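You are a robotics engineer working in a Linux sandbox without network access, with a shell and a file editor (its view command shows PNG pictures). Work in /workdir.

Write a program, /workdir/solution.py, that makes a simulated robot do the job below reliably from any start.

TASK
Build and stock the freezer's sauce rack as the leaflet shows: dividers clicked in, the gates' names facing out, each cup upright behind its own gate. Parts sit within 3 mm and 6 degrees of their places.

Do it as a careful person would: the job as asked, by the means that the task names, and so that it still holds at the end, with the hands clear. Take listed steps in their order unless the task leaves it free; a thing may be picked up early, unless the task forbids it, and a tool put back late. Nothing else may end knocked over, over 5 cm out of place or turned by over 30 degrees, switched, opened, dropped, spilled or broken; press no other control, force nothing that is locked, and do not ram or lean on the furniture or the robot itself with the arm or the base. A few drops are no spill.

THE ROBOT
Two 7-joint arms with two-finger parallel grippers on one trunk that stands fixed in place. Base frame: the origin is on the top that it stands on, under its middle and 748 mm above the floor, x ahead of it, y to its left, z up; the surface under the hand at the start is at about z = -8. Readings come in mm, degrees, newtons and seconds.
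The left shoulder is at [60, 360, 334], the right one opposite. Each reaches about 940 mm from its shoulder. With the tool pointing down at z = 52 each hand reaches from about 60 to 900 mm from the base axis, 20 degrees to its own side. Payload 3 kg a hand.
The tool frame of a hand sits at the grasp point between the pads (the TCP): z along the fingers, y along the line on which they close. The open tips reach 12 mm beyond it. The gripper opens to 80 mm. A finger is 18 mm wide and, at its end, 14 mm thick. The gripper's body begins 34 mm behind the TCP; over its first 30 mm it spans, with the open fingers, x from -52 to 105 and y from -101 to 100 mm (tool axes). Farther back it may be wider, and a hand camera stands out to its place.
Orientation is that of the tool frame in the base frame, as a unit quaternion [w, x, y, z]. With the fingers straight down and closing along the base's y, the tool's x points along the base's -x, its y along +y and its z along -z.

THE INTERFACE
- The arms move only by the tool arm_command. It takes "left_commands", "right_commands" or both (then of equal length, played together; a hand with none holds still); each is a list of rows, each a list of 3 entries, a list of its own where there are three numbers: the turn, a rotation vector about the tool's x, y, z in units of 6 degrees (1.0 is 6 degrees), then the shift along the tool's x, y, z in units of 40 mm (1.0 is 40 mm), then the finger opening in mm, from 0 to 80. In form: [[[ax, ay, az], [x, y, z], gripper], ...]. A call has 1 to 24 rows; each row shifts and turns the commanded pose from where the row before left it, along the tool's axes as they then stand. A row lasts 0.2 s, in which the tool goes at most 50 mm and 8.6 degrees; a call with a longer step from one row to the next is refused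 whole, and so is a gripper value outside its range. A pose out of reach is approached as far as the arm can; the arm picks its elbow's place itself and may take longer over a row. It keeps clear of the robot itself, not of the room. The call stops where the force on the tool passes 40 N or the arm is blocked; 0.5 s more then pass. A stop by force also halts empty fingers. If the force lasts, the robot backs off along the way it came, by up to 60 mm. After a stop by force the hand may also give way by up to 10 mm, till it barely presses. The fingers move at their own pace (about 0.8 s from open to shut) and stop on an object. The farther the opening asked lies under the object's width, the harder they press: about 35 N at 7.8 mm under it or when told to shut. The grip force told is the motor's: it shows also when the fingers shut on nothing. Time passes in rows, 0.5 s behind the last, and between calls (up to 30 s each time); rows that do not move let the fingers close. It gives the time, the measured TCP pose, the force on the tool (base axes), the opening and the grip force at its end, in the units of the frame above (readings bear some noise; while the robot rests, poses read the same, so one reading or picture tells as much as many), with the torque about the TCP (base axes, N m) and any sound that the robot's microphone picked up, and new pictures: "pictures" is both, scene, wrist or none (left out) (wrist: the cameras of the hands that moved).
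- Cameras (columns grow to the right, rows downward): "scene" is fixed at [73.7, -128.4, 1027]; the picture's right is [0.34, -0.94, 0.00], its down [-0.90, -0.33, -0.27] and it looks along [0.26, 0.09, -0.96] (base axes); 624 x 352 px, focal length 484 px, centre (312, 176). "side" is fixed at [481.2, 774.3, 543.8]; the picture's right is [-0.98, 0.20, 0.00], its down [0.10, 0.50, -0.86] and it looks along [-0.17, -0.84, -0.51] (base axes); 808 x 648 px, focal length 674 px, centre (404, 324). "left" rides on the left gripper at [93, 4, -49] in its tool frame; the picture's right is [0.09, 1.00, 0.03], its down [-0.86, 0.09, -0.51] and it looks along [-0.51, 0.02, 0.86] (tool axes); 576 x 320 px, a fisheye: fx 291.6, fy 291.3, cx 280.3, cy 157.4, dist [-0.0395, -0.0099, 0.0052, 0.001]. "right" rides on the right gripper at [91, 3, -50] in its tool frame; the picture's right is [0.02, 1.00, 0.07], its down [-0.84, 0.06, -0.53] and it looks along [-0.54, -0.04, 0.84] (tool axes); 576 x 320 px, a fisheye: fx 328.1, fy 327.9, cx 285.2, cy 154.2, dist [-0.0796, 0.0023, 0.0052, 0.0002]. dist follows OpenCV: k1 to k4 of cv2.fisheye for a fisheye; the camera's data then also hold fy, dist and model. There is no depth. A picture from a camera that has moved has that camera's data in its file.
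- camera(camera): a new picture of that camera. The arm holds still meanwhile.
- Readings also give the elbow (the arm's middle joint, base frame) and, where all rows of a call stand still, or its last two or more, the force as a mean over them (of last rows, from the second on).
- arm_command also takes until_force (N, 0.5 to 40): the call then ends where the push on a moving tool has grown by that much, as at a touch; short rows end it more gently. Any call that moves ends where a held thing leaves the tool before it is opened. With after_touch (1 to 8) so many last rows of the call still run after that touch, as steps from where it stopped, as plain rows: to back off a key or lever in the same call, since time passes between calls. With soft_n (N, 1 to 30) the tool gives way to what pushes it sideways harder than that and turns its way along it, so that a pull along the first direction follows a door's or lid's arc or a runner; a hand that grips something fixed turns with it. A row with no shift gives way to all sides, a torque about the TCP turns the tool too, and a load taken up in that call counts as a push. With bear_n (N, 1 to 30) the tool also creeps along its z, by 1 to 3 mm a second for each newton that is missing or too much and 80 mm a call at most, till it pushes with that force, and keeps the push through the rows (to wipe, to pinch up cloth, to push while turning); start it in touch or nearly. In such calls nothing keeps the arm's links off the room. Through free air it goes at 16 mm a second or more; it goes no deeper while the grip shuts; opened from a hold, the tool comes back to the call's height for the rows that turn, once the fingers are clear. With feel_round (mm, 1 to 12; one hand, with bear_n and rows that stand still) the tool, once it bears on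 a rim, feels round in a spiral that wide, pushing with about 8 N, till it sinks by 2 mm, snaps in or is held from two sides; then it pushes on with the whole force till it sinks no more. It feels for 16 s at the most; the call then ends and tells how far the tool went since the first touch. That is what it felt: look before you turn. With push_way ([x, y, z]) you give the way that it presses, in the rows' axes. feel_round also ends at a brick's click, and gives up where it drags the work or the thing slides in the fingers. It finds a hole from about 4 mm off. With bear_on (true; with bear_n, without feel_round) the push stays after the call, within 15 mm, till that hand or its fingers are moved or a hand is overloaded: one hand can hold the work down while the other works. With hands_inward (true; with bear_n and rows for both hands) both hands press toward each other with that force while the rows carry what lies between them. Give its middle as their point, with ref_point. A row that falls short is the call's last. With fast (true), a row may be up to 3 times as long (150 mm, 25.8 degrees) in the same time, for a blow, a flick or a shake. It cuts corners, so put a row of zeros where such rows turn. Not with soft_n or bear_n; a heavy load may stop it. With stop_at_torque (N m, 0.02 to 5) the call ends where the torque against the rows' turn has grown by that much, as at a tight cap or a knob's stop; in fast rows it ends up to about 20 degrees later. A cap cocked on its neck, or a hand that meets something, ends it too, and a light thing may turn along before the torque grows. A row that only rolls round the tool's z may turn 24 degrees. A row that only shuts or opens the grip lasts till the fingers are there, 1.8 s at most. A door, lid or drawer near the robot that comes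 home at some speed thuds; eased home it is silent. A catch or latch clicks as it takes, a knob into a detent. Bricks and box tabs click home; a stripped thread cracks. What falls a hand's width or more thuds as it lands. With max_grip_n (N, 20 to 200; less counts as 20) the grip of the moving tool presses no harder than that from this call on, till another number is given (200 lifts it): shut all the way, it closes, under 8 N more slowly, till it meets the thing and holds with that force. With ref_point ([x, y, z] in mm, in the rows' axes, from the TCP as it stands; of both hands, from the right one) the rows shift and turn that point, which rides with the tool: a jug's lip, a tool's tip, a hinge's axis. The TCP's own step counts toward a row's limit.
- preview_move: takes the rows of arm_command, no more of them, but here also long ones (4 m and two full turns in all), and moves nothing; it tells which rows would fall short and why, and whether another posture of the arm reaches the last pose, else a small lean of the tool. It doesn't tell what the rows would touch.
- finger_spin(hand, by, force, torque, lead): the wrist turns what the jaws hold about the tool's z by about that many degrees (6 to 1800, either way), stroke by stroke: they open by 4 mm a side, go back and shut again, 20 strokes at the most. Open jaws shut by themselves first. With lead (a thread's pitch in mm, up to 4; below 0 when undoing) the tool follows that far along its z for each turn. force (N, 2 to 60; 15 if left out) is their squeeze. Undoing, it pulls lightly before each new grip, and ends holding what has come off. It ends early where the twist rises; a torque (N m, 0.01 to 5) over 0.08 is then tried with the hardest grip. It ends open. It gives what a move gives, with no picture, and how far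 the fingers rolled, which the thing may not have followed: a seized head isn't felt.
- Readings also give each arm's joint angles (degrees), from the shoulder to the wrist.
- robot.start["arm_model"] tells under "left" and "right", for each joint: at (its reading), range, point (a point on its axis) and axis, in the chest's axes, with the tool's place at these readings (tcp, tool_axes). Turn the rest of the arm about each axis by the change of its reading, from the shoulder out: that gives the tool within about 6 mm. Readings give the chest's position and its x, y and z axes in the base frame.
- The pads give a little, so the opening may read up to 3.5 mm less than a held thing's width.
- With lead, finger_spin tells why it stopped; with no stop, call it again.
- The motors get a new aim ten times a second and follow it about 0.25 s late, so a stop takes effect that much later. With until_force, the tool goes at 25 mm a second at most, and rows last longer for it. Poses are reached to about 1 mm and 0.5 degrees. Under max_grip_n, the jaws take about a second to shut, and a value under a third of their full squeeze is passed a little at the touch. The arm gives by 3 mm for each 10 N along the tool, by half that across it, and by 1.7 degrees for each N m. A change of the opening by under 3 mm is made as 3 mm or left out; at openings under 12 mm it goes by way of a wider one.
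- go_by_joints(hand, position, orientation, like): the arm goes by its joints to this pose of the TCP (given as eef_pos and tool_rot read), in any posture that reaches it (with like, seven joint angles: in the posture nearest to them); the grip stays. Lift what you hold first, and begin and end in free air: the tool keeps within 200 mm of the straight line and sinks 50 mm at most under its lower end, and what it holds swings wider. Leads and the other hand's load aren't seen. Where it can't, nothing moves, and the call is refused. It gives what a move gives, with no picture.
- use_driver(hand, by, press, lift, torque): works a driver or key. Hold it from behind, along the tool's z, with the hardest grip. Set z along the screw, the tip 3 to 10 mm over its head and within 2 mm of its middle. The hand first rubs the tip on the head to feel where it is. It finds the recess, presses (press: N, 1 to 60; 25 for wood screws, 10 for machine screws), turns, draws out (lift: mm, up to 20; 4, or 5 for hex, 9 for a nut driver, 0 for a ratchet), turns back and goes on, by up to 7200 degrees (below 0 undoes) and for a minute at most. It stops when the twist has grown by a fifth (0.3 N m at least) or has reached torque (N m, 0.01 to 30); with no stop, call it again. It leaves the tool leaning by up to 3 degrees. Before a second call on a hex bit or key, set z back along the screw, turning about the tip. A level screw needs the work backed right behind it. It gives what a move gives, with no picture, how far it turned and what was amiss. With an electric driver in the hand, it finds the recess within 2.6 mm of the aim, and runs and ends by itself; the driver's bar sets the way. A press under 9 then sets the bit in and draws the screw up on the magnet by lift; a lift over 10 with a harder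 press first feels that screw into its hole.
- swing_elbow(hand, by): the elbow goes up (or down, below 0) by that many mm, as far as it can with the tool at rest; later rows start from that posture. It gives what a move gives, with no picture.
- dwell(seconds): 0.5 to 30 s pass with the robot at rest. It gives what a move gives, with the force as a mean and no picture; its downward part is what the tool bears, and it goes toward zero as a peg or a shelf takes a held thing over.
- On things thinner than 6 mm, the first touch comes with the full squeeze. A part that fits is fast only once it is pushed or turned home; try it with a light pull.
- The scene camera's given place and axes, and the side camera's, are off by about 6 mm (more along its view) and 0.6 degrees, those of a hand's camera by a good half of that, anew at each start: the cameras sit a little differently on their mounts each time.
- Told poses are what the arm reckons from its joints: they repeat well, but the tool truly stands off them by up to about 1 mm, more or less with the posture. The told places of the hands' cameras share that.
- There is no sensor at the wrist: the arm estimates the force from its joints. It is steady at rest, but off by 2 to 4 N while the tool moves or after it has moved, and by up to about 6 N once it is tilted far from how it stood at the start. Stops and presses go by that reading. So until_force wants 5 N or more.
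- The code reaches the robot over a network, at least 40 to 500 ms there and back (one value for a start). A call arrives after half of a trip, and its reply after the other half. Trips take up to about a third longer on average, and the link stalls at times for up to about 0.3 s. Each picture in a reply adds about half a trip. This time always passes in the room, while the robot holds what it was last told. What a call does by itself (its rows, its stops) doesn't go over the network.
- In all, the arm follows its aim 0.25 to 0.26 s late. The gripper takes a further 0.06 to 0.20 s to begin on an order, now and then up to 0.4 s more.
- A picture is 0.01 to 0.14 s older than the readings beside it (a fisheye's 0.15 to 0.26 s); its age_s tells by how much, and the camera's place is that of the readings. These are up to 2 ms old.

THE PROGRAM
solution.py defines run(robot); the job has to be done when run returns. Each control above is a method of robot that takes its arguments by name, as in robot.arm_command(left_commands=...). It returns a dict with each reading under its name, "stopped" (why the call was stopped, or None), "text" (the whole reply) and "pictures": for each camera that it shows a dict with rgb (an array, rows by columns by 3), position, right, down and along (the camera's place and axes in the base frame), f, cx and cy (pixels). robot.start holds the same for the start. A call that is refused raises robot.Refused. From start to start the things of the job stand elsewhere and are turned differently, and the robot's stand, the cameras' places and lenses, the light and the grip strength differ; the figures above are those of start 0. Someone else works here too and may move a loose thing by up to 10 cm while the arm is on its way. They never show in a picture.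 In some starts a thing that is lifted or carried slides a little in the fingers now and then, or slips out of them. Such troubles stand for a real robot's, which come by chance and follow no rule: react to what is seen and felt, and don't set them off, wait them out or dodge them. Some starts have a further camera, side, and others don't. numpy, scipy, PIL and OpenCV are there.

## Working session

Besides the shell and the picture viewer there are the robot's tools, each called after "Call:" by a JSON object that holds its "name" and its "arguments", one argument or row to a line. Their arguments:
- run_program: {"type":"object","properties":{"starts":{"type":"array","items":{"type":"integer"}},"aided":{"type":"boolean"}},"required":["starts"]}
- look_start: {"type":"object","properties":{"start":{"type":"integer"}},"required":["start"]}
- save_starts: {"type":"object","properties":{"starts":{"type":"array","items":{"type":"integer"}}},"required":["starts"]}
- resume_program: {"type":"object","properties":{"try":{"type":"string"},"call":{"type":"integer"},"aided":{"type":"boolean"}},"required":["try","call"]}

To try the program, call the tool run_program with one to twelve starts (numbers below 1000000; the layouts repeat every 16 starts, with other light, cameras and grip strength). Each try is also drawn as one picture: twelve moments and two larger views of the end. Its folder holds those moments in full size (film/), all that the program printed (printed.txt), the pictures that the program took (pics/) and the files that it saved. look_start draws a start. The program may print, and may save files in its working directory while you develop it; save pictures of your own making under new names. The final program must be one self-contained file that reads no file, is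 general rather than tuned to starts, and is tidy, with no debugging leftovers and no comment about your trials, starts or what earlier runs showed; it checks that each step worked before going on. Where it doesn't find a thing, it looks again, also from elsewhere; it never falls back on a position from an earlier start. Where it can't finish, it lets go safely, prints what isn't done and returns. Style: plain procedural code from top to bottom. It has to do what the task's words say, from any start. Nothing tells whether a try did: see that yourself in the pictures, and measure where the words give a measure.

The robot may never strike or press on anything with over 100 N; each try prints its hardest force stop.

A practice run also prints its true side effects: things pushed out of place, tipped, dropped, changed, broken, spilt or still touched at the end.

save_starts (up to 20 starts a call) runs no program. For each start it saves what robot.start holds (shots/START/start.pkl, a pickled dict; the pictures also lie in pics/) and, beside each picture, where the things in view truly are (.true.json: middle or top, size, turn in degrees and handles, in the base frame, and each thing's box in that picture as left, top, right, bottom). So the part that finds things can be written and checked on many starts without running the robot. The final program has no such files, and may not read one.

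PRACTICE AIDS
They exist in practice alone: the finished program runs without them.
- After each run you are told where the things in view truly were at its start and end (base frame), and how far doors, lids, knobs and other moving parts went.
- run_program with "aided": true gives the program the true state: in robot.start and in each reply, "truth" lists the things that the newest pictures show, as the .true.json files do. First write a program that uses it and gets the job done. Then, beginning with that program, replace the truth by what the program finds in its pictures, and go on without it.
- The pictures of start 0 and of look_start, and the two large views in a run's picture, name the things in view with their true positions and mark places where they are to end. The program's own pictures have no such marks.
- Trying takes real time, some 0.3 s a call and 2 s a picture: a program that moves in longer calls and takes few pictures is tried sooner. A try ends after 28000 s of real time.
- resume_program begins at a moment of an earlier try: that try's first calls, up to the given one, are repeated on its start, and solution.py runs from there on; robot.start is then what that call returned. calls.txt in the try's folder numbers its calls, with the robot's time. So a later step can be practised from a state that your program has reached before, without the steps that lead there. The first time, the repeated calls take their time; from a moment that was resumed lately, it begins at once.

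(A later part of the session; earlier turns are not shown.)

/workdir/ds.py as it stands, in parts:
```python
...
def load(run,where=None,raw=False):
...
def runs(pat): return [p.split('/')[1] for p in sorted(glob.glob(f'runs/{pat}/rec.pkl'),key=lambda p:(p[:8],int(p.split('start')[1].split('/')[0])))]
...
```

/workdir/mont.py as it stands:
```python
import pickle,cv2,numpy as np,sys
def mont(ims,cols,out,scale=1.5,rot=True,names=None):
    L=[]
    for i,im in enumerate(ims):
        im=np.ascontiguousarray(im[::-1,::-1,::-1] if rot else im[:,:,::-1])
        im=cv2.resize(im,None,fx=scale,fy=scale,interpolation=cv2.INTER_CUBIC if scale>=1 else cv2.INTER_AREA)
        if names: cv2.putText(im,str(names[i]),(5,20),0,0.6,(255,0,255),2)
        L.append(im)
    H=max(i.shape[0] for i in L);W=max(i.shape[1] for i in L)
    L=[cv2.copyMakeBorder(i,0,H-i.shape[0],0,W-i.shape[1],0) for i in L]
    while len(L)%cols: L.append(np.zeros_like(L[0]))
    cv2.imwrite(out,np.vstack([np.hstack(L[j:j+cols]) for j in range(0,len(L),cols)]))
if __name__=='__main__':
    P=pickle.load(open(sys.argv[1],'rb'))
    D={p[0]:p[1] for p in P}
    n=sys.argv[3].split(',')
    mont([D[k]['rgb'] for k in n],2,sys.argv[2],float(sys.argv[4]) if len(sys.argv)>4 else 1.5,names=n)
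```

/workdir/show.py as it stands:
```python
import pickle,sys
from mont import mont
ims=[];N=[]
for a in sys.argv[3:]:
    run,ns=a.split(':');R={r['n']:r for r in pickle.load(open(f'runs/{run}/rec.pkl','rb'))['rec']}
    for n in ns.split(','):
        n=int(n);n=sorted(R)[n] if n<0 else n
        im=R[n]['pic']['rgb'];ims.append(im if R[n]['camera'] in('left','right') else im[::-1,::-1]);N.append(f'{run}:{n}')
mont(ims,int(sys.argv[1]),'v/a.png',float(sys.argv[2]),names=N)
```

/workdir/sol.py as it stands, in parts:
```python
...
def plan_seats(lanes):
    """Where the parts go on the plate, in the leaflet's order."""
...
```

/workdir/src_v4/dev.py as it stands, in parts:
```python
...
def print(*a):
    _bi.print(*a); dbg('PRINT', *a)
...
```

Call:
{"name": "run_program", "arguments": {
  "starts": [30,31,32,33,34,36,37,38,39,40,41,42],
  "aided": true
}}

```text
start 30: the program ran to its end; ended at 969 s after 579 calls; force stops 0; side effects: none; picture: runs/017_start30/film.png
truly, at the start (base frame, mm): red marinara gate middle [450.0, -195.0, 18.0], turned 86.0 degrees; black back stop middle [445.0, -274.0, 25.0], turned 86.0 degrees; red marinara cup middle [348.0, -402.0, 13.0], turned -85.0 degrees; red marinara cup middle [232.0, -384.0, 13.0], turned -158.0 degrees; red marinara cup middle [206.0, -290.0, 13.0], turned -93.0 degrees; yellow alfredo gate middle [440.0, -353.0, 18.0], turned 86.0 degrees; black back stop middle [504.0, -278.0, 25.0], turned 86.0 degrees; yellow alfredo cup middle [298.0, -236.0, 13.0], turned -73.0 degrees; green pesto gate middle [509.0, -198.0, 18.0], turned 86.0 degrees; black back stop middle [499.0, -357.0, 25.0], turned 86.0 degrees; green pesto cup middle [366.0, -310.0, 13.0], turned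 -98.0 degrees; green pesto cup middle [376.0, -229.0, 13.0], turned -96.0 degrees; white divider middle [308.0, 323.0, 17.0], turned 93.0 degrees; white divider middle [311.0, 277.0, 17.0], turned 93.0 degrees; white divider middle [313.0, 232.0, 17.0], turned 93.0 degrees; white divider middle [315.0, 186.0, 17.0], turned 93.0 degrees
truly, at the end (base frame, mm): red marinara gate middle [267.0, 23.0, 17.0], turned -81.0 degrees; black back stop middle [443.0, 53.0, 25.0], turned 100.0 degrees; red marinara cup middle [355.0, 37.0, 27.0], turned -65.0 degrees; red marinara cup middle [411.0, 46.0, 27.0], turned -129.0 degrees; red marinara cup middle [298.0, 27.0, 27.0], turned -177.0 degrees; yellow alfredo gate middle [278.0, -41.0, 17.0], turned -80.0 degrees; black back stop middle [340.0, -31.0, 25.0], turned 100.0 degrees; yellow alfredo cup middle [309.0, -37.0, 27.0], turned -23.0 degrees; green pesto gate middle [289.0, -107.0, 17.0], turned -80.0 degrees; black back stop middle [408.0, -86.0, 25.0], turned 100.0 degrees; green pesto cup middle [376.0, -92.0, 27.0], turned -30.0 degrees; green pesto cup middle [320.0, -100.0, 27.0], turned -70.0 degrees; white divider middle [357.0, 71.0, 17.0], turned 100.0 degrees; white divider middle [368.0, 6.0, 17.0], turned 100.0 degrees; white divider middle [379.0, -58.0, 17.0], turned 100.0 degrees; white divider middle [389.0, -122.0, 17.0], turned -80.0 degrees

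start 31: the program ran to its end; ended at 851 s after 533 calls; force stops 0; side effects: none; picture: runs/017_start31/film.png
truly, at the start (base frame, mm): red marinara gate middle [456.0, -193.0, 23.0], turned -84.0 degrees; black back stop middle [463.0, -270.0, 31.0], turned 99.0 degrees; red marinara cup middle [345.0, -250.0, 18.0], turned 76.0 degrees; red marinara cup middle [390.0, -362.0, 18.0], turned 165.0 degrees; red marinara cup middle [315.0, -176.0, 18.0], turned -108.0 degrees; yellow alfredo gate middle [514.0, -187.0, 23.0], turned -84.0 degrees; black back stop middle [521.0, -265.0, 31.0], turned -84.0 degrees; yellow alfredo cup middle [241.0, -270.0, 18.0], turned 2.0 degrees; green pesto gate middle [529.0, -342.0, 23.0], turned -84.0 degrees; black back stop middle [471.0, -348.0, 31.0], turned 96.0 degrees; green pesto cup middle [245.0, -173.0, 18.0], turned -83.0 degrees; green pesto cup middle [219.0, -353.0, 18.0], turned -66.0 degrees; white divider middle [369.0, 388.0, 23.0], turned 101.0 degrees; white divider middle [377.0, 344.0, 23.0], turned 101.0 degrees; white divider middle [386.0, 300.0, 23.0], turned 101.0 degrees; white divider middle [394.0, 256.0, 23.0], turned 101.0 degrees
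truly, at the end (base frame, mm): red marinara gate middle [242.0, 85.0, 23.0], turned -96.0 degrees; black back stop middle [417.0, 65.0, 30.0], turned 84.0 degrees; red marinara cup middle [329.0, 74.0, 32.0], turned 162.0 degrees; red marinara cup middle [386.0, 69.0, 32.0], turned 174.0 degrees; red marinara cup middle [273.0, 81.0, 32.0], turned -147.0 degrees; yellow alfredo gate middle [235.0, 20.0, 23.0], turned -96.0 degrees; black back stop middle [297.0, 14.0, 30.0], turned -97.0 degrees; yellow alfredo cup middle [266.0, 16.0, 32.0], turned 107.0 degrees; green pesto gate middle [228.0, -43.0, 23.0], turned -96.0 degrees; black back stop middle [346.0, -56.0, 30.0], turned 84.0 degrees; green pesto cup middle [259.0, -47.0, 32.0], turned -68.0 degrees; green pesto cup middle [316.0, -53.0, 32.0], turned -118.0 degrees; white divider middle [340.0, 106.0, 22.0], turned 84.0 degrees; white divider middle [333.0, 42.0, 22.0], turned 84.0 degrees; white divider middle [326.0, -22.0, 22.0], turned 84.0 degrees; white divider middle [319.0, -86.0, 22.0], turned 84.0 degrees

start 32: the program ran to its end; ended at 912 s after 544 calls; force stops 1, the hardest at 40 N; side effects: none; picture: runs/017_start32/film.png
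truly, at the start (base frame, mm): red marinara gate middle [513.0, -260.0, 18.0], turned 101.0 degrees; black back stop middle [502.0, -182.0, 25.0], turned 98.0 degrees; red marinara cup middle [375.0, -282.0, 13.0], turned -88.0 degrees; red marinara cup middle [352.0, -171.0, 13.0], turned -93.0 degrees; red marinara cup middle [376.0, -367.0, 13.0], turned -75.0 degrees; yellow alfredo gate middle [444.0, -190.0, 18.0], turned -82.0 degrees; black back stop middle [455.0, -268.0, 25.0], turned -78.0 degrees; yellow alfredo cup middle [230.0, -278.0, 13.0], turned -10.0 degrees; green pesto gate middle [524.0, -338.0, 18.0], turned 98.0 degrees; black back stop middle [465.0, -346.0, 25.0], turned -82.0 degrees; green pesto cup middle [311.0, -407.0, 13.0], turned -111.0 degrees; green pesto cup middle [195.0, -156.0, 13.0], turned 93.0 degrees; white divider middle [316.0, 314.0, 17.0], turned 92.0 degrees; white divider middle [317.0, 269.0, 17.0], turned 92.0 degrees; white divider middle [319.0, 224.0, 17.0], turned 92.0 degrees; white divider middle [320.0, 178.0, 17.0], turned 91.0 degrees
truly, at the end (base frame, mm): red marinara gate middle [222.0, 54.0, 17.0], turned -82.0 degrees; black back stop middle [359.0, -59.0, 25.0], turned 97.0 degrees; red marinara cup middle [309.0, 66.0, 27.0], turned -134.0 degrees; red marinara cup middle [253.0, 57.0, 27.0], turned -91.0 degrees; red marinara cup middle [367.0, 73.0, 27.0], turned 122.0 degrees; yellow alfredo gate middle [231.0, -11.0, 17.0], turned -82.0 degrees; black back stop middle [398.0, 77.0, 25.0], turned -82.0 degrees; yellow alfredo cup middle [262.0, -6.0, 27.0], turned 95.0 degrees; green pesto gate middle [239.0, -75.0, 17.0], turned -82.0 degrees; black back stop middle [293.0, -3.0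, 25.0], turned -82.0 degrees; green pesto cup middle [328.0, -64.0, 27.0], turned 160.0 degrees; green pesto cup middle [271.0, -72.0, 27.0], turned 112.0 degrees; white divider middle [314.0, 98.0, 17.0], turned 98.0 degrees; white divider middle [322.0, 34.0, 17.0], turned 98.0 degrees; white divider middle [331.0, -31.0, 17.0], turned 98.0 degrees; white divider middle [340.0, -95.0, 17.0], turned 98.0 degrees

start 33: the program ran to its end; ended at 746 s after 495 calls; force stops 0; side effects: none; picture: runs/017_start33/film.png
truly, at the start (base frame, mm): red marinara gate middle [537.0, -186.0, 16.0], turned 94.0 degrees; black back stop middle [474.0, -113.0, 24.0], turned 94.0 degrees; red marinara cup middle [264.0, -251.0, 12.0], turned -65.0 degrees; red marinara cup middle [336.0, -342.0, 12.0], turned -37.0 degrees; red marinara cup middle [257.0, -160.0, 12.0], turned -99.0 degrees; yellow alfredo gate middle [485.0, -267.0, 16.0], turned -86.0 degrees; black back stop middle [479.0, -190.0, 24.0], turned 95.0 degrees; yellow alfredo cup middle [373.0, -234.0, 12.0], turned 87.0 degrees; green pesto gate middle [532.0, -109.0, 16.0], turned -83.0 degrees; black back stop middle [543.0, -262.0, 24.0], turned -86.0 degrees; green pesto cup middle [244.0, -354.0, 12.0], turned -21.0 degrees; green pesto cup middle [167.0, -58.0, 12.0], turned -91.0 degrees; white divider middle [331.0, 358.0, 16.0], turned 101.0 degrees; white divider middle [340.0, 314.0, 16.0], turned 101.0 degrees; white divider middle [348.0, 271.0, 16.0], turned 101.0 degrees; white divider middle [357.0, 227.0, 16.0], turned 101.0 degrees
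truly, at the end (base frame, mm): red marinara gate middle [240.0, 90.0, 16.0], turned -78.0 degrees; black back stop middle [410.0, 124.0, 23.0], turned 102.0 degrees; red marinara cup middle [325.0, 107.0, 25.0], turned 6.0 degrees; red marinara cup middle [379.0, 118.0, 25.0], turned -13.0 degrees; red marinara cup middle [271.0, 96.0, 25.0], turned -108.0 degrees; yellow alfredo gate middle [253.0, 27.0, 16.0], turned -78.0 degrees; black back stop middle [314.0, 40.0, 23.0], turned 102.0 degrees; yellow alfredo cup middle [284.0, 34.0, 25.0], turned 112.0 degrees; green pesto gate middle [266.0, -35.0, 16.0], turned -78.0 degrees; black back stop middle [381.0, -11.0, 23.0], turned -78.0 degrees; green pesto cup middle [352.0, -16.0, 25.0], turned -53.0 degrees; green pesto cup middle [297.0, -29.0, 25.0], turned -76.0 degrees; white divider middle [326.0, 139.0, 16.0], turned 102.0 degrees; white divider middle [339.0, 77.0, 16.0], turned 102.0 degrees; white divider middle [352.0, 15.0, 16.0], turned 102.0 degrees; white divider middle [365.0, -47.0, 16.0], turned 102.0 degrees

start 34: the program ran to its end; ended at 742 s after 494 calls; force stops 0; side effects: none; picture: runs/017_start34/film.png
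truly, at the start (base frame, mm): red marinara gate middle [465.0, -225.0, 23.0], turned -77.0 degrees; black back stop middle [521.0, -211.0, 30.0], turned -77.0 degrees; red marinara cup middle [280.0, -287.0, 18.0], turned -70.0 degrees; red marinara cup middle [354.0, -168.0, 18.0], turned 26.0 degrees; red marinara cup middle [223.0, -248.0, 18.0], turned -97.0 degrees; yellow alfredo gate middle [503.0, -138.0, 23.0], turned -76.0 degrees; black back stop middle [448.0, -151.0, 30.0], turned 103.0 degrees; yellow alfredo cup middle [132.0, -147.0, 18.0], turned -71.0 degrees; green pesto gate middle [483.0, -299.0, 23.0], turned -77.0 degrees; black back stop middle [538.0, -285.0, 30.0], turned 103.0 degrees; green pesto cup middle [137.0, -72.0, 18.0], turned -104.0 degrees; green pesto cup middle [256.0, -125.0, 18.0], turned -101.0 degrees; white divider middle [267.0, 379.0, 23.0], turned 103.0 degrees; white divider middle [276.0, 337.0, 23.0], turned 102.0 degrees; white divider middle [286.0, 294.0, 23.0], turned 103.0 degrees; white divider middle [296.0, 252.0, 23.0], turned 103.0 degrees
truly, at the end (base frame, mm): red marinara gate middle [233.0, 133.0, 23.0], turned -83.0 degrees; black back stop middle [301.0, 79.0, 30.0], turned -83.0 degrees; red marinara cup middle [373.0, 150.0, 32.0], turned -26.0 degrees; red marinara cup middle [263.0, 137.0, 32.0], turned 65.0 degrees; red marinara cup middle [318.0, 143.0, 32.0], turned -69.0 degrees; yellow alfredo gate middle [241.0, 71.0, 23.0], turned -83.0 degrees; black back stop middle [403.0, 154.0, 30.0], turned 97.0 degrees; yellow alfredo cup middle [271.0, 74.0, 32.0], turned 12.0 degrees; green pesto gate middle [248.0, 9.0, 23.0], turned -83.0 degrees; black back stop middle [363.0,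 23.0, 30.0], turned 97.0 degrees; green pesto cup middle [333.0, 19.0, 32.0], turned -70.0 degrees; green pesto cup middle [279.0, 12.0, 32.0], turned -129.0 degrees; white divider middle [321.0, 176.0, 22.0], turned 97.0 degrees; white divider middle [329.0, 113.0, 22.0], turned 97.0 degrees; white divider middle [336.0, 51.0, 22.0], turned 97.0 degrees; white divider middle [344.0, -11.0, 22.0], turned 97.0 degrees

start 36: the program ran to its end; ended at 886 s after 575 calls; force stops 0; side effects: none; picture: runs/017_start36/film.png
truly, at the start (base frame, mm): red marinara gate middle [511.0, -138.0, 17.0], turned 107.0 degrees; black back stop middle [455.0, -154.0, 24.0], turned -73.0 degrees; red marinara cup middle [346.0, -148.0, 12.0], turned -52.0 degrees; red marinara cup middle [179.0, -186.0, 12.0], turned -74.0 degrees; red marinara cup middle [373.0, -352.0, 12.0], turned -111.0 degrees; yellow alfredo gate middle [477.0, -229.0, 17.0], turned 106.0 degrees; black back stop middle [533.0, -212.0, 24.0], turned -70.0 degrees; yellow alfredo cup middle [392.0, -217.0, 12.0], turned 76.0 degrees; green pesto gate middle [556.0, -287.0, 17.0], turned -70.0 degrees; black back stop middle [500.0, -304.0, 24.0], turned -77.0 degrees; green pesto cup middle [223.0, -271.0, 12.0], turned -50.0 degrees; green pesto cup middle [231.0, -370.0, 12.0], turned -161.0 degrees; white divider middle [260.0, 346.0, 16.0], turned 142.0 degrees; white divider middle [296.0, 319.0, 16.0], turned 142.0 degrees; white divider middle [331.0, 291.0, 16.0], turned 142.0 degrees; white divider middle [367.0, 264.0, 16.0], turned 142.0 degrees
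truly, at the end (base frame, mm): red marinara gate middle [238.0, 72.0, 16.0], turned -81.0 degrees; black back stop middle [412.0, 100.0, 23.0], turned -81.0 degrees; red marinara cup middle [269.0, 76.0, 25.0], turned 31.0 degrees; red marinara cup middle [325.0, 86.0, 25.0], turned 33.0 degrees; red marinara cup middle [381.0, 94.0, 25.0], turned 72.0 degrees; yellow alfredo gate middle [248.0, 8.0, 16.0], turned -81.0 degrees; black back stop middle [310.0, 18.0, 23.0], turned -81.0 degrees; yellow alfredo cup middle [279.0, 11.0, 25.0], turned 110.0 degrees; green pesto gate middle [259.0, -55.0, 16.0], turned -80.0 degrees; black back stop middle [377.0, -36.0, 23.0], turned -81.0 degrees; green pesto cup middle [290.0, -51.0, 25.0], turned -10.0 degrees; green pesto cup middle [346.0, -42.0, 25.0], turned -134.0 degrees; white divider middle [327.0, 119.0, 16.0], turned 99.0 degrees; white divider middle [337.0, 55.0, 16.0], turned 99.0 degrees; white divider middle [348.0, -8.0, 16.0], turned 99.0 degrees; white divider middle [359.0, -72.0, 16.0], turned 99.0 degrees

start 37: the program ran to its end; ended at 817 s after 521 calls; force stops 0; side effects: none; picture: runs/017_start37/film.png
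truly, at the start (base frame, mm): red marinara gate middle [405.0, -292.0, 18.0], turned -96.0 degrees; black back stop middle [462.0, -298.0, 25.0], turned -96.0 degrees; red marinara cup middle [156.0, -102.0, 13.0], turned -82.0 degrees; red marinara cup middle [330.0, -283.0, 13.0], turned -103.0 degrees; red marinara cup middle [175.0, -453.0, 13.0], turned -165.0 degrees; yellow alfredo gate middle [389.0, -442.0, 18.0], turned 84.0 degrees; black back stop middle [397.0, -367.0, 25.0], turned 84.0 degrees; yellow alfredo cup middle [289.0, -360.0, 13.0], turned -89.0 degrees; green pesto gate middle [445.0, -448.0, 18.0], turned -96.0 degrees; black back stop middle [454.0, -373.0, 25.0], turned 84.0 degrees; green pesto cup middle [117.0, -188.0, 13.0], turned -88.0 degrees; green pesto cup middle [306.0, -446.0, 13.0], turned -111.0 degrees; white divider middle [384.0, 279.0, 18.0], turned 83.0 degrees; white divider middle [379.0, 236.0, 18.0], turned 83.0 degrees; white divider middle [374.0, 193.0, 18.0], turned 83.0 degrees; white divider middle [369.0, 149.0, 18.0], turned 83.0 degrees
truly, at the end (base frame, mm): red marinara gate middle [226.0, -41.0, 18.0], turned -76.0 degrees; black back stop middle [391.0, -2.0, 25.0], turned -77.0 degrees; red marinara cup middle [255.0, -35.0, 27.0], turned -83.0 degrees; red marinara cup middle [309.0, -22.0, 27.0], turned -57.0 degrees; red marinara cup middle [363.0, -9.0, 27.0], turned -156.0 degrees; yellow alfredo gate middle [240.0, -102.0, 18.0], turned -77.0 degrees; black back stop middle [299.0, -88.0, 25.0], turned 104.0 degrees; yellow alfredo cup middle [270.0, -95.0, 27.0], turned -130.0 degrees; green pesto gate middle [254.0, -162.0, 18.0], turned -76.0 degrees; black back stop middle [367.0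, -136.0, 25.0], turned 103.0 degrees; green pesto cup middle [284.0, -156.0, 27.0], turned -84.0 degrees; green pesto cup middle [337.0, -143.0, 27.0], turned -72.0 degrees; white divider middle [308.0, 11.0, 17.0], turned 103.0 degrees; white divider middle [323.0, -50.0, 17.0], turned 103.0 degrees; white divider middle [337.0, -111.0, 17.0], turned 103.0 degrees; white divider middle [352.0, -172.0, 17.0], turned 103.0 degrees

start 38: the program ran to its end; ended at 917 s after 547 calls; force stops 0; side effects: none; picture: runs/017_start38/film.png
truly, at the start (base frame, mm): red marinara gate middle [562.0, -234.0, 25.0], turned -108.0 degrees; black back stop middle [586.0, -160.0, 32.0], turned 72.0 degrees; red marinara cup middle [292.0, -227.0, 20.0], turned -78.0 degrees; red marinara cup middle [186.0, -79.0, 20.0], turned -41.0 degrees; red marinara cup middle [360.0, -143.0, 20.0], turned -33.0 degrees; yellow alfredo gate middle [483.0, -290.0, 25.0], turned -108.0 degrees; black back stop middle [530.0, -142.0, 32.0], turned 72.0 degrees; yellow alfredo cup middle [230.0, -261.0, 20.0], turned 4.0 degrees; green pesto gate middle [506.0, -216.0, 25.0], turned -108.0 degrees; black back stop middle [538.0, -308.0, 32.0], turned 72.0 degrees; green pesto cup middle [365.0, -216.0, 20.0], turned -95.0 degrees; green pesto cup middle [323.0, -347.0, 20.0], turned 36.0 degrees; white divider middle [288.0, 373.0, 24.0], turned 116.0 degrees; white divider middle [307.0, 332.0, 24.0], turned 116.0 degrees; white divider middle [327.0, 292.0, 24.0], turned 116.0 degrees; white divider middle [347.0, 252.0, 24.0], turned 116.0 degrees
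truly, at the end (base frame, mm): red marinara gate middle [245.0, 62.0, 24.0], turned -80.0 degrees; black back stop middle [317.0, 9.0, 32.0], turned 100.0 degrees; red marinara cup middle [387.0, 87.0, 34.0], turned -21.0 degrees; red marinara cup middle [274.0, 67.0, 34.0], turned -25.0 degrees; red marinara cup middle [331.0, 75.0, 34.0], turned -47.0 degrees; yellow alfredo gate middle [256.0, -2.0, 24.0], turned -80.0 degrees; black back stop middle [417.0, 92.0, 32.0], turned 100.0 degrees; yellow alfredo cup middle [286.0, 3.0, 33.0], turned 99.0 degrees; green pesto gate middle [267.0, -65.0, 24.0], turned -80.0 degrees; black back stop middle [384.0, -44.0, 32.0], turned 100.0 degrees; green pesto cup middle [298.0, -60.0, 34.0], turned -123.0 degrees; green pesto cup middle [355.0, -50.0, 34.0], turned 88.0 degrees; white divider middle [333.0, 110.0, 24.0], turned 100.0 degrees; white divider middle [344.0, 46.0, 24.0], turned 100.0 degrees; white divider middle [355.0, -17.0, 24.0], turned 100.0 degrees; white divider middle [367.0, -80.0, 24.0], turned 100.0 degrees

start 39: the program ran to its end; ended at 818 s after 517 calls; force stops 0; side effects: none; picture: runs/017_start39/film.png
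truly, at the start (base frame, mm): red marinara gate middle [428.0, -341.0, 18.0], turned 97.0 degrees; black back stop middle [476.0, -260.0, 25.0], turned 97.0 degrees; red marinara cup middle [288.0, -259.0, 14.0], turned -80.0 degrees; red marinara cup middle [236.0, -359.0, 14.0], turned -83.0 degrees; red marinara cup middle [150.0, -478.0, 14.0], turned 105.0 degrees; yellow alfredo gate middle [493.0, -409.0, 18.0], turned 97.0 degrees; black back stop middle [484.0, -334.0, 25.0], turned 97.0 degrees; yellow alfredo cup middle [284.0, -458.0, 14.0], turned 23.0 degrees; green pesto gate middle [420.0, -266.0, 18.0], turned -83.0 degrees; black back stop middle [437.0, -415.0, 25.0], turned 97.0 degrees; green pesto cup middle [342.0, -359.0, 14.0], turned -93.0 degrees; green pesto cup middle [198.0, -275.0, 14.0], turned -106.0 degrees; white divider middle [305.0, 277.0, 18.0], turned 91.0 degrees; white divider middle [306.0, 234.0, 18.0], turned 91.0 degrees; white divider middle [307.0, 191.0, 18.0], turned 91.0 degrees; white divider middle [307.0, 148.0, 18.0], turned 91.0 degrees
truly, at the end (base frame, mm): red marinara gate middle [243.0, -26.0, 18.0], turned -91.0 degrees; black back stop middle [412.0, -27.0, 25.0], turned 89.0 degrees; red marinara cup middle [271.0, -27.0, 27.0], turned -68.0 degrees; red marinara cup middle [327.0, -28.0, 27.0], turned -132.0 degrees; red marinara cup middle [382.0, -29.0, 27.0], turned 124.0 degrees; yellow alfredo gate middle [242.0, -88.0, 18.0], turned -91.0 degrees; black back stop middle [303.0, -89.0, 25.0], turned 90.0 degrees; yellow alfredo cup middle [273.0, -90.0, 27.0], turned 42.0 degrees; green pesto gate middle [241.0, -150.0, 18.0], turned -91.0 degrees; black back stop middle [356.0, -152.0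, 25.0], turned 90.0 degrees; green pesto cup middle [326.0, -152.0, 27.0], turned -178.0 degrees; green pesto cup middle [271.0, -151.0, 27.0], turned -104.0 degrees; white divider middle [335.0, 4.0, 17.0], turned 90.0 degrees; white divider middle [334.0, -58.0, 17.0], turned 89.0 degrees; white divider middle [334.0, -120.0, 17.0], turned 90.0 degrees; white divider middle [333.0, -182.0, 17.0], turned 90.0 degrees

start 40: the program ran to its end; ended at 898 s after 551 calls; force stops 0; side effects: none; picture: runs/017_start40/film.png
truly, at the start (base frame, mm): red marinara gate middle [485.0, -246.0, 16.0], turned 115.0 degrees; black back stop middle [517.0, -315.0, 23.0], turned -65.0 degrees; red marinara cup middle [288.0, -364.0, 11.0], turned -95.0 degrees; red marinara cup middle [283.0, -469.0, 11.0], turned -131.0 degrees; red marinara cup middle [214.0, -404.0, 11.0], turned -54.0 degrees; yellow alfredo gate middle [549.0, -384.0, 16.0], turned 115.0 degrees; black back stop middle [569.0, -291.0, 23.0], turned -65.0 degrees; yellow alfredo cup middle [447.0, -312.0, 11.0], turned -14.0 degrees; green pesto gate middle [537.0, -222.0, 16.0], turned -65.0 degrees; black back stop middle [601.0, -360.0, 23.0], turned 115.0 degrees; green pesto cup middle [185.0, -267.0, 11.0], turned -76.0 degrees; green pesto cup middle [312.0, -277.0, 11.0], turned -95.0 degrees; white divider middle [274.0, 310.0, 15.0], turned 100.0 degrees; white divider middle [282.0, 267.0, 15.0], turned 100.0 degrees; white divider middle [290.0, 224.0, 15.0], turned 100.0 degrees; white divider middle [297.0, 181.0, 15.0], turned 100.0 degrees
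truly, at the end (base frame, mm): red marinara gate middle [239.0, -7.0, 15.0], turned -82.0 degrees; black back stop middle [307.0, -60.0, 23.0], turned -82.0 degrees; red marinara cup middle [269.0, -1.0, 24.0], turned 173.0 degrees; red marinara cup middle [324.0, 6.0, 24.0], turned -94.0 degrees; red marinara cup middle [378.0, 13.0, 24.0], turned -13.0 degrees; yellow alfredo gate middle [248.0, -69.0, 15.0], turned -81.0 degrees; black back stop middle [407.0, 18.0, 23.0], turned 99.0 degrees; yellow alfredo cup middle [278.0, -65.0, 24.0], turned 17.0 degrees; green pesto gate middle [257.0, -131.0, 15.0], turned -82.0 degrees; black back stop middle [371.0, -114.0, 23.0], turned 99.0 degrees; green pesto cup middle [342.0, -118.0, 24.0], turned -113.0 degrees; green pesto cup middle [288.0, -126.0, 24.0], turned -86.0 degrees; white divider middle [326.0, 37.0, 15.0], turned 98.0 degrees; white divider middle [335.0, -25.0, 15.0], turned 98.0 degrees; white divider middle [344.0, -86.0, 15.0], turned 98.0 degrees; white divider middle [353.0, -148.0, 15.0], turned 99.0 degrees

start 41: the program ran to its end; ended at 954 s after 533 calls; force stops 0; side effects: none; picture: runs/017_start41/film.png
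truly, at the start (base frame, mm): red marinara gate middle [479.0, -175.0, 24.0], turned -83.0 degrees; black back stop middle [440.0, -340.0, 31.0], turned -87.0 degrees; red marinara cup middle [337.0, -266.0, 19.0], turned 36.0 degrees; red marinara cup middle [333.0, -191.0, 19.0], turned -119.0 degrees; red marinara cup middle [299.0, -400.0, 19.0], turned -156.0 degrees; yellow alfredo gate middle [430.0, -261.0, 24.0], turned -86.0 degrees; black back stop middle [420.0, -183.0, 31.0], turned -83.0 degrees; yellow alfredo cup middle [197.0, -332.0, 19.0], turned -91.0 degrees; green pesto gate middle [489.0, -254.0, 24.0], turned -82.0 degrees; black back stop middle [499.0, -332.0, 31.0], turned 97.0 degrees; green pesto cup middle [263.0, -213.0, 19.0], turned -56.0 degrees; green pesto cup middle [170.0, -114.0, 19.0], turned -83.0 degrees; white divider middle [396.0, 371.0, 23.0], turned 73.0 degrees; white divider middle [382.0, 327.0, 23.0], turned 73.0 degrees; white divider middle [368.0, 284.0, 23.0], turned 73.0 degrees; white divider middle [355.0, 240.0, 23.0], turned 73.0 degrees
truly, at the end (base frame, mm): red marinara gate middle [227.0, 47.0, 23.0], turned -84.0 degrees; black back stop middle [297.0, -11.0, 31.0], turned -84.0 degrees; red marinara cup middle [315.0, 56.0, 33.0], turned -8.0 degrees; red marinara cup middle [258.0, 50.0, 33.0], turned -106.0 degrees; red marinara cup middle [372.0, 62.0, 33.0], turned -48.0 degrees; yellow alfredo gate middle [234.0, -18.0, 23.0], turned -84.0 degrees; black back stop middle [404.0, 66.0, 31.0], turned -84.0 degrees; yellow alfredo cup middle [265.0, -15.0, 33.0], turned 167.0 degrees; green pesto gate middle [241.0, -83.0, 23.0], turned -84.0 degrees; black back stop middle [361.0, -70.0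, 31.0], turned 96.0 degrees; green pesto cup middle [328.0, -74.0, 33.0], turned -11.0 degrees; green pesto cup middle [272.0, -80.0, 33.0], turned -135.0 degrees; white divider middle [319.0, 89.0, 23.0], turned 96.0 degrees; white divider middle [327.0, 24.0, 23.0], turned 96.0 degrees; white divider middle [334.0, -40.0, 23.0], turned 96.0 degrees; white divider middle [341.0, -105.0, 23.0], turned 96.0 degrees

start 42: the program ran to its end; ended at 937 s after 552 calls; force stops 0; side effects: none; picture: runs/017_start42/film.png
truly, at the start (base frame, mm): red marinara gate middle [474.0, -311.0, 24.0], turned 96.0 degrees; black back stop middle [482.0, -390.0, 31.0], turned 96.0 degrees; red marinara cup middle [269.0, -293.0, 19.0], turned -83.0 degrees; red marinara cup middle [191.0, -155.0, 19.0], turned -59.0 degrees; red marinara cup middle [362.0, -198.0, 19.0], turned -65.0 degrees; yellow alfredo gate middle [524.0, -225.0, 24.0], turned 96.0 degrees; black back stop middle [533.0, -304.0, 31.0], turned -80.0 degrees; yellow alfredo cup middle [211.0, -412.0, 19.0], turned -118.0 degrees; green pesto gate middle [465.0, -232.0, 24.0], turned 97.0 degrees; black back stop middle [542.0, -384.0, 31.0], turned 93.0 degrees; green pesto cup middle [370.0, -282.0, 19.0], turned -112.0 degrees; green pesto cup middle [321.0, -429.0, 19.0], turned -77.0 degrees; white divider middle [352.0, 283.0, 23.0], turned 85.0 degrees; white divider middle [348.0, 238.0, 23.0], turned 85.0 degrees; white divider middle [344.0, 192.0, 23.0], turned 85.0 degrees; white divider middle [340.0, 146.0, 23.0], turned 85.0 degrees
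truly, at the end (base frame, mm): red marinara gate middle [261.0, 35.0, 23.0], turned -87.0 degrees; black back stop middle [328.0, -28.0, 31.0], turned 93.0 degrees; red marinara cup middle [408.0, 42.0, 33.0], turned -40.0 degrees; red marinara cup middle [292.0, 35.0, 33.0], turned -66.0 degrees; red marinara cup middle [350.0, 38.0, 33.0], turned -6.0 degrees; yellow alfredo gate middle [265.0, -31.0, 23.0], turned -87.0 degrees; black back stop middle [440.0, 44.0, 31.0], turned -87.0 degrees; yellow alfredo cup middle [296.0, -30.0, 33.0], turned -163.0 degrees; green pesto gate middle [268.0, -97.0, 23.0], turned -87.0 degrees; black back stop middle [390.0, -91.0, 31.0], turned 93.0 degrees; green pesto cup middle [299.0, -95.0, 33.0], turned -148.0 degrees; green pesto cup middle [357.0, -93.0, 33.0], turned -47.0 degrees; white divider middle [356.0, 73.0, 23.0], turned 93.0 degrees; white divider middle [360.0, 7.0, 23.0], turned 93.0 degrees; white divider middle [364.0, -59.0, 23.0], turned 93.0 degrees; white divider middle [367.0, -124.0, 23.0], turned 93.0 degrees
```

```bash
cd /workdir && ls runs/017_start30 runs/017_start30/film; cat runs/017_start30/printed.txt | head; cat > chk.py <<'E'
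# offsets of the parts from their seats, from recorded truth
from ds import *
import sys
def offsets(T):
    seats=plan_seats([('red',3),('yellow',1),('green',2)])
    g={t['name'][0]:t['centre'] for t in T if t['name'].endswith('gate')}
    z=lambda p:p[0]+1j*p[1]
    f=(z(g['r'])-z(g['g']))/126j;o=z(g['y'])
    for _ in range(2):
        M=[min((t for t in T if t['name'].startswith(s['colour']) and t['name'].endswith(s['kind'])),key=lambda t:abs(z(t['centre'])-o-f*(s['u']+1j*s['v']))) for s in seats]
        f,o=np.polyfit([s['u']+1j*s['v'] for s in seats[:10]],[z(t['centre']) for t in M[:10]],1)
    E=[((z(t['centre'])-o)/f-(s['u']+1j*s['v']))*abs(f) for s,t in zip(seats,M)]
    return E,M,f
if __name__=='__main__':
  A=[]
  for run in runs(sys.argv[1]):
    R=pickle.load(open(f'runs/{run}/rec.pkl','rb'))['rec'][-4:]
    T=list({(t['name'],tuple(t['centre'])):t for r in R for t in r['truth']}.values())
    E,M,f=offsets(T);A.append(E)
    print(run,'panels %.1f'%max(map(abs,E[:10])),'cups',' '.join('%.1f,%.1f'%(e.real,e.imag) for e in E[10:]),'max %.1f'%max(map(abs,E[10:])),'tilt',max(t['tilt'] for t in M))
  print(np.mean(A,0).round(1))
E
python3 chk.py '017*'; for s in 30 31 32 33 34 36 37 38 39 40 41 42; do echo "== $s"; python3 ev.py 017_start$s | sed -E 's/.*(check[0-9]+ )/\1/' | tr '\n' '|' ; echo; done
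```

```text
runs/017_start30:
calls.txt
film
film.png
log.txt
pics
printed.txt
rec.pkl
solution.py

runs/017_start30/film:
00_0s.png
01_36s.png
02_60s.png
03_99s.png
04_169s.png
05_214s.png
06_311s.png
07_393s.png
08_543s.png
09_751s.png
10_833s.png
11_969s.png
017_start30 panels 0.9 cups -0.1,-0.6 -0.3,-1.0 0.1,-0.7 -0.7,-1.1 0.3,0.9 -0.7,-0.5 max 1.3 tilt 0
017_start31 panels 0.7 cups 0.3,-1.2 0.1,-0.2 -0.1,-0.9 0.5,0.4 0.3,-0.2 1.0,0.1 max 1.2 tilt 0
017_start32 panels 0.7 cups 0.0,0.8 -0.6,-0.6 -1.1,0.9 0.1,0.2 0.2,-0.7 0.6,-0.3 max 1.4 tilt 0
017_start33 panels 0.8 cups 0.8,0.5 0.6,0.3 -0.1,0.2 -0.9,0.1 0.8,-0.4 1.5,1.2 max 1.9 tilt 0
017_start34 panels 0.6 cups 0.3,-0.8 -0.1,0.0 0.2,-0.6 0.5,-0.3 0.7,-0.7 0.1,-0.3 max 1.0 tilt 0
017_start36 panels 0.8 cups -0.6,-2.1 0.1,-0.8 0.2,-0.1 0.1,-1.2 0.2,-0.5 0.2,-0.7 max 2.2 tilt 0
017_start37 panels 0.7 cups 0.6,-0.3 -0.2,-0.9 0.5,-0.7 1.1,-0.5 0.1,-0.4 -0.2,0.0 max 1.2 tilt 0
017_start38 panels 0.6 cups -0.6,-0.6 -1.3,0.3 -0.2,-1.7 0.5,0.3 0.2,-0.5 1.6,-0.6 max 1.8 tilt 0
017_start39 panels 0.9 cups 0.9,-1.6 -1.7,-0.8 -0.3,-1.2 0.1,-1.6 -0.4,-0.5 -0.0,-0.9 max 1.9 tilt 0
017_start40 panels 0.6 cups 0.2,-0.5 0.6,1.7 1.2,0.6 0.8,-0.3 1.2,0.1 0.9,0.1 max 1.9 tilt 0
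017_start41 panels 0.9 cups -0.5,-0.2 -0.4,0.0 -0.4,-0.2 -0.5,-0.4 -0.6,-0.3 -1.6,-0.4 max 1.6 tilt 0
017_start42 panels 0.9 cups -0.3,-0.5 -0.8,-1.2 -0.6,-1.4 -0.3,-0.5 -0.8,0.2 -0.7,-0.9 max 1.5 tilt 0
[ 0. -0.j  -0.1-0.1j -0.2-0.3j -0.3-0.j   0.1+0.3j  0.1-0.j  -0.1+0.1j  0.1+0.1j  0.1+0.j   0.2+0.j   0.1-0.6j -0.3-0.3j -0.1-0.5j  0.1-0.4j  0.2-0.3j  0.2-0.3j]
== 30
126 white divider seat seat r pick127 o3.8 SLIP132 set132 S146(wd 0.99 t100/96 e1) S157(wd 0.99 t99/96 e1)|159 white divider fall pass r pick160 o40.3 hand167 R o4.0 set178 snap|check307 Crg[0.78]1.17 Cyg[0.9]1.24 Cgg[0.8]1.77|check368 Cbs[0.82] Cbs[0.79] Cbs[0.73]|430 red cup seat seat r pick431 o52.3 set442 R R R R|check562 Cyc[0.94] Crc[0.99] Crc[0.76] Crc[0.95] Cgc[0.94] Cgc[0.96]|
== 31
166 white divider seat seat l pick167 o3.7 SLIP172 set172 S183(wd 0.98 t96/96 e1) S192(wd 0.98 t98/96 e1)|194 white divider fall pass l pick195 o39.4 hand202 o3.7 set213 snap follow221|check276 Crg[0.83]0.76 Cyg[0.88]0.54 Cgg[0.79]1.27|check340 Cbs[0.63] Cbs[0.74] Cbs[0.76]|check504 Cyc[0.95] Crc[0.98] Crc[0.73] Crc[0.49] S523(rc 0.97 t0/0 e1) S532(rc 1.00 t0/0 e1) Cgc[0.95] Cgc[0.89]|
== 32
check234 Crg[0.8]1.21 Cyg[0.9]1.32 Cgg[0.8]1.79|check296 Cbs[0.67] Cbs[0.64] Cbs[0.71]|310 yellow cup seat seat l pick311 o52.1 SLIP322 set322 S339(yc 0.89 t0/0 e1) S348(yc 0.94 t0/0 e1)|400 red cup seat seat l pick401 S418(rc 0.99 t0/0 e1) S427(rc 1.00 t0/0 e1)|check532 Cyc[0.86] Crc[0.98] Crc[0.73] Crc[0.84] Cgc[0.9] Cgc[0.89]|
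== 33
check258 Crg[0.83]0.84 Cyg[0.9]0.65 Cgg[0.77]1.37|check322 Cbs[0.86] Cbs[0.74] Cbs[0.73]|check486 Cyc[0.95] Crc[0.94] Crc[0.74] Crc[0.89] Cgc[0.95] Cgc[0.84]|
== 34
check251 Crg[0.84]0.98 Cyg[0.89]1.03 Cgg[0.82]1.66|check313 Cbs[0.7] Cbs[0.68] Cbs[0.69]|check483 Cyc[0.9] Crc[0.96] Crc[0.77] Crc[0.92] Cgc[0.88] Cgc[0.94]|
== 36
check288 Crg[0.65]0.96 Cyg[0.76]0.74 Cgg[0.74]1.38|check350 Cbs[0.82] Cbs[0.55] S369(bs 0.76 t0/0 e1) S380(bs 0.71 t0/0 e2) Cbs[0.69]|check564 Cyc[0.85] Crc[0.9] Crc[0.77] Crc[0.91] Cgc[0.86] Cgc[0.92]|
== 37
check234 Crg[0.74]0.52 Cyg[0.78]0.41 Cgg[0.66]1.36|check297 Cbs[0.77] Cbs[0.64] Cbs[0.72]|check489 Cyc[0.9] Crc[0.94] Crc[0.7] Crc[0.49] S511(rc 0.98 t0/0 e1) S520(rc 1.00 t0/0 e1) Cgc[0.88] Cgc[0.85]|
== 38
check235 Crg[0.81]1.01 Cyg[0.93]1.00 Cgg[0.82]1.65|check310 Cbs[0.72] Cbs[0.52] S331(bs 0.82 t0/0 e1) S342(bs 0.76 t0/0 e2) Cbs[0.75]|422 red cup seat seat l pick423 o0.0 S448(rc 0.97 t0/0 e1) S461(rc 0.99 t0/0 e1)|check538 Cyc[0.91] Crc[0.88] Crc[0.82] Crc[0.8] Cgc[0.97] Cgc[0.9]|
== 39
check242 Crg[0.8]1.07 Cyg[0.88]1.09 Cgg[0.77]1.64|check304 Cbs[0.72] Cbs[0.65] Cbs[0.67]|check505 Cyc[0.91] Crc[0.95] Crc[0.84] Crc[0.84] Cgc[0.97] Cgc[0.97]|
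== 40
218 green gate seat seat l pick219 o3.8 SLIP223 S239(gg 0.85 t0/0 e2) S252(gg 0.88 t0/0 e1)|check279 Crg[0.8]1.02 Cyg[0.9]0.82 Cgg[0.83]1.51|check342 Cbs[0.75] Cbs[0.64] Cbs[0.72]|check539 Cyc[0.95] Crc[0.92] Crc[0.8] Crc[0.86] Cgc[0.92] Cgc[0.91]|
== 41
check235 Crg[0.79]0.91 Cyg[0.9]0.97 Cgg[0.71]1.41|check297 Cbs[0.62] Cbs[0.55] S318(bs 0.65 t0/0 e2) S329(bs 0.72 t0/0 e2) Cbs[0.78]|check522 Cyc[0.84] Crc[0.99] Crc[0.76] Crc[0.71] Cgc[0.94] Cgc[0.94]|
== 42
check252 Crg[0.83]0.81 Cyg[0.88]0.63 Cgg[0.76]1.42|check314 Cbs[0.85] Cbs[0.59] S335(bs 0.62 t0/0 e1) S344(bs 0.62 t0/0 e1) Cbs[0.73]|check540 Cyc[0.89] Crc[0.93] Crc[0.79] Crc[0.95] Cgc[0.96] Cgc[0.87]|
```

View /workdir/runs/017_start36/film.png

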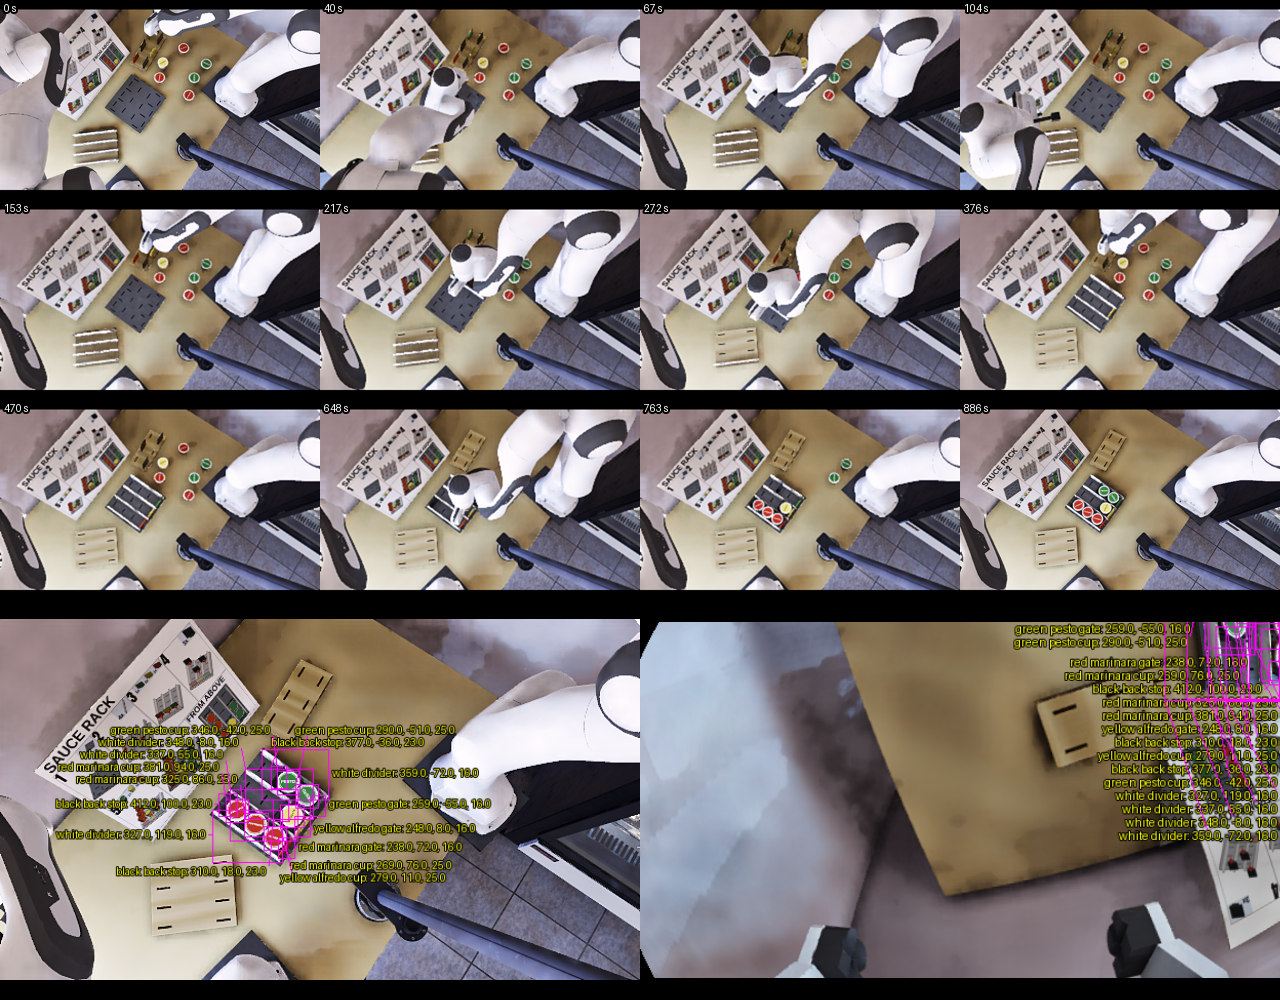

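```bash
cd /workdir && cat t19.py; OMP_NUM_THREADS=1 python3 t19.py 016_start29:346 016_start21:800; python3 show.py 3 1 016_start29:330,343,346 016_start21:785,794,800 || grep camera runs/016_start29/log.txt | tail -6
```

```text
from fa import *
import time
for a in sys.argv[1:]:
    run,ns=a.split(':');C={c['n']:c for c in cases(run)}
    for n in map(int,ns.split(',')):
        c=C[n];state.update(c['state']);state.setdefault('misses',[]);p=c['part'];p.update(spot_lost(c['views'],p,p,c['mid'],45))
        seat=[s for s in state['seats'] if name_of(s)==name_of(p) and not s['part']][0];H=fallen_holds(p);print(a,n,len(H),sum(bool(reach_options(HANDS,p,h,h)) for h in H),end=' ')
        for on in (seating_ways,passing_ways,standing_ways,None):
            t=time.time();W=picking_ways(p,H,on,seat);print(on and on.__name__[:4],len(W),f'{time.time()-t:.0f}s',end='; ')
            if W and on is passing_ways: t=time.time();M=meeting_ways(W[0][1],W[0][3],on(W[0][1],p,W[0][3],seat)[0][1]);print('meet',len(M),M[0][2][0],f'{time.time()-t:.0f}s',end='; ')
        print('rough',len(picking_ways(p,rough_holds(p),None,seat)),end=' ')
        t=time.time();print('lay',W and len(laying_ways(W[0][1],p,W[0][3])),f'{time.time()-t:.0f}s')
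016_start29:346 346 60 0 seat 0 0s; pass 0 0s; stan 0 0s; None 0 0s; rough 0 lay [] 0s
016_start21:800 800 168 60 seat 35 2s; pass 0 2s; stan 72 3s; None 226 1s; rough 228 lay 52 0s
330 camera left look<find_again<bring
333 camera left look<find_again<bring
336 camera left look<find_again<bring
339 camera left look<find_again<bring
342 camera left look<find_again<bring
346 camera left look<find_again<bringTraceback (most recent call last):
  File "/workdir/show.py", line 8, in <module>
    im=R[n]['pic']['rgb'];ims.append(im if R[n]['camera'] in('left','right') else im[::-1,::-1]);N.append(f'{run}:{n}')
       ~^^^
KeyError: 343
```

```bash
cd /workdir && grep camera runs/016_start21/log.txt | tail -6 | cut -d' ' -f1 | tr '\n' ' '; python3 ev.py 016_start21 505 900; python3 show.py 3 1 016_start29:330,339,346 016_start21:-6,-3,-1
```

```text
783 787 791 794 797 800  S508(bs 0.85 t93/94 e1)
510 black stop seat seat r pick511 o3.8 DROP0.98 S532(bs 0.61 t69/36 e152) S542(bs 0.37 t0/36 e167) S552(bs 0.54 t0/36 e21) S563(bs 0.59 t38/36 e2)
566 black stop fall seat l pick567 o3.4 set573 follow608 set611 follow694 set697
723 black stop seat seat r pick724 o3.8 set729
739 black stop seat seat r pick740 o3.8 DROP0.87 S762(bs 0.67 t92/35 e8) S771(bs 0.67 t172/35 e2)
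773 black stop fall pass r pick774 o61.0 S791(bs 0.71 t0/37 e14) S800(bs 0.75 t34/37 e3)
802 black stop fall seat r pick803 o3.8 set809
PRINT Not done: a stop is out of reach. Not in the rack: black stop, green cup, green cup, red cup, red cup, red cup, yellow cup.
```

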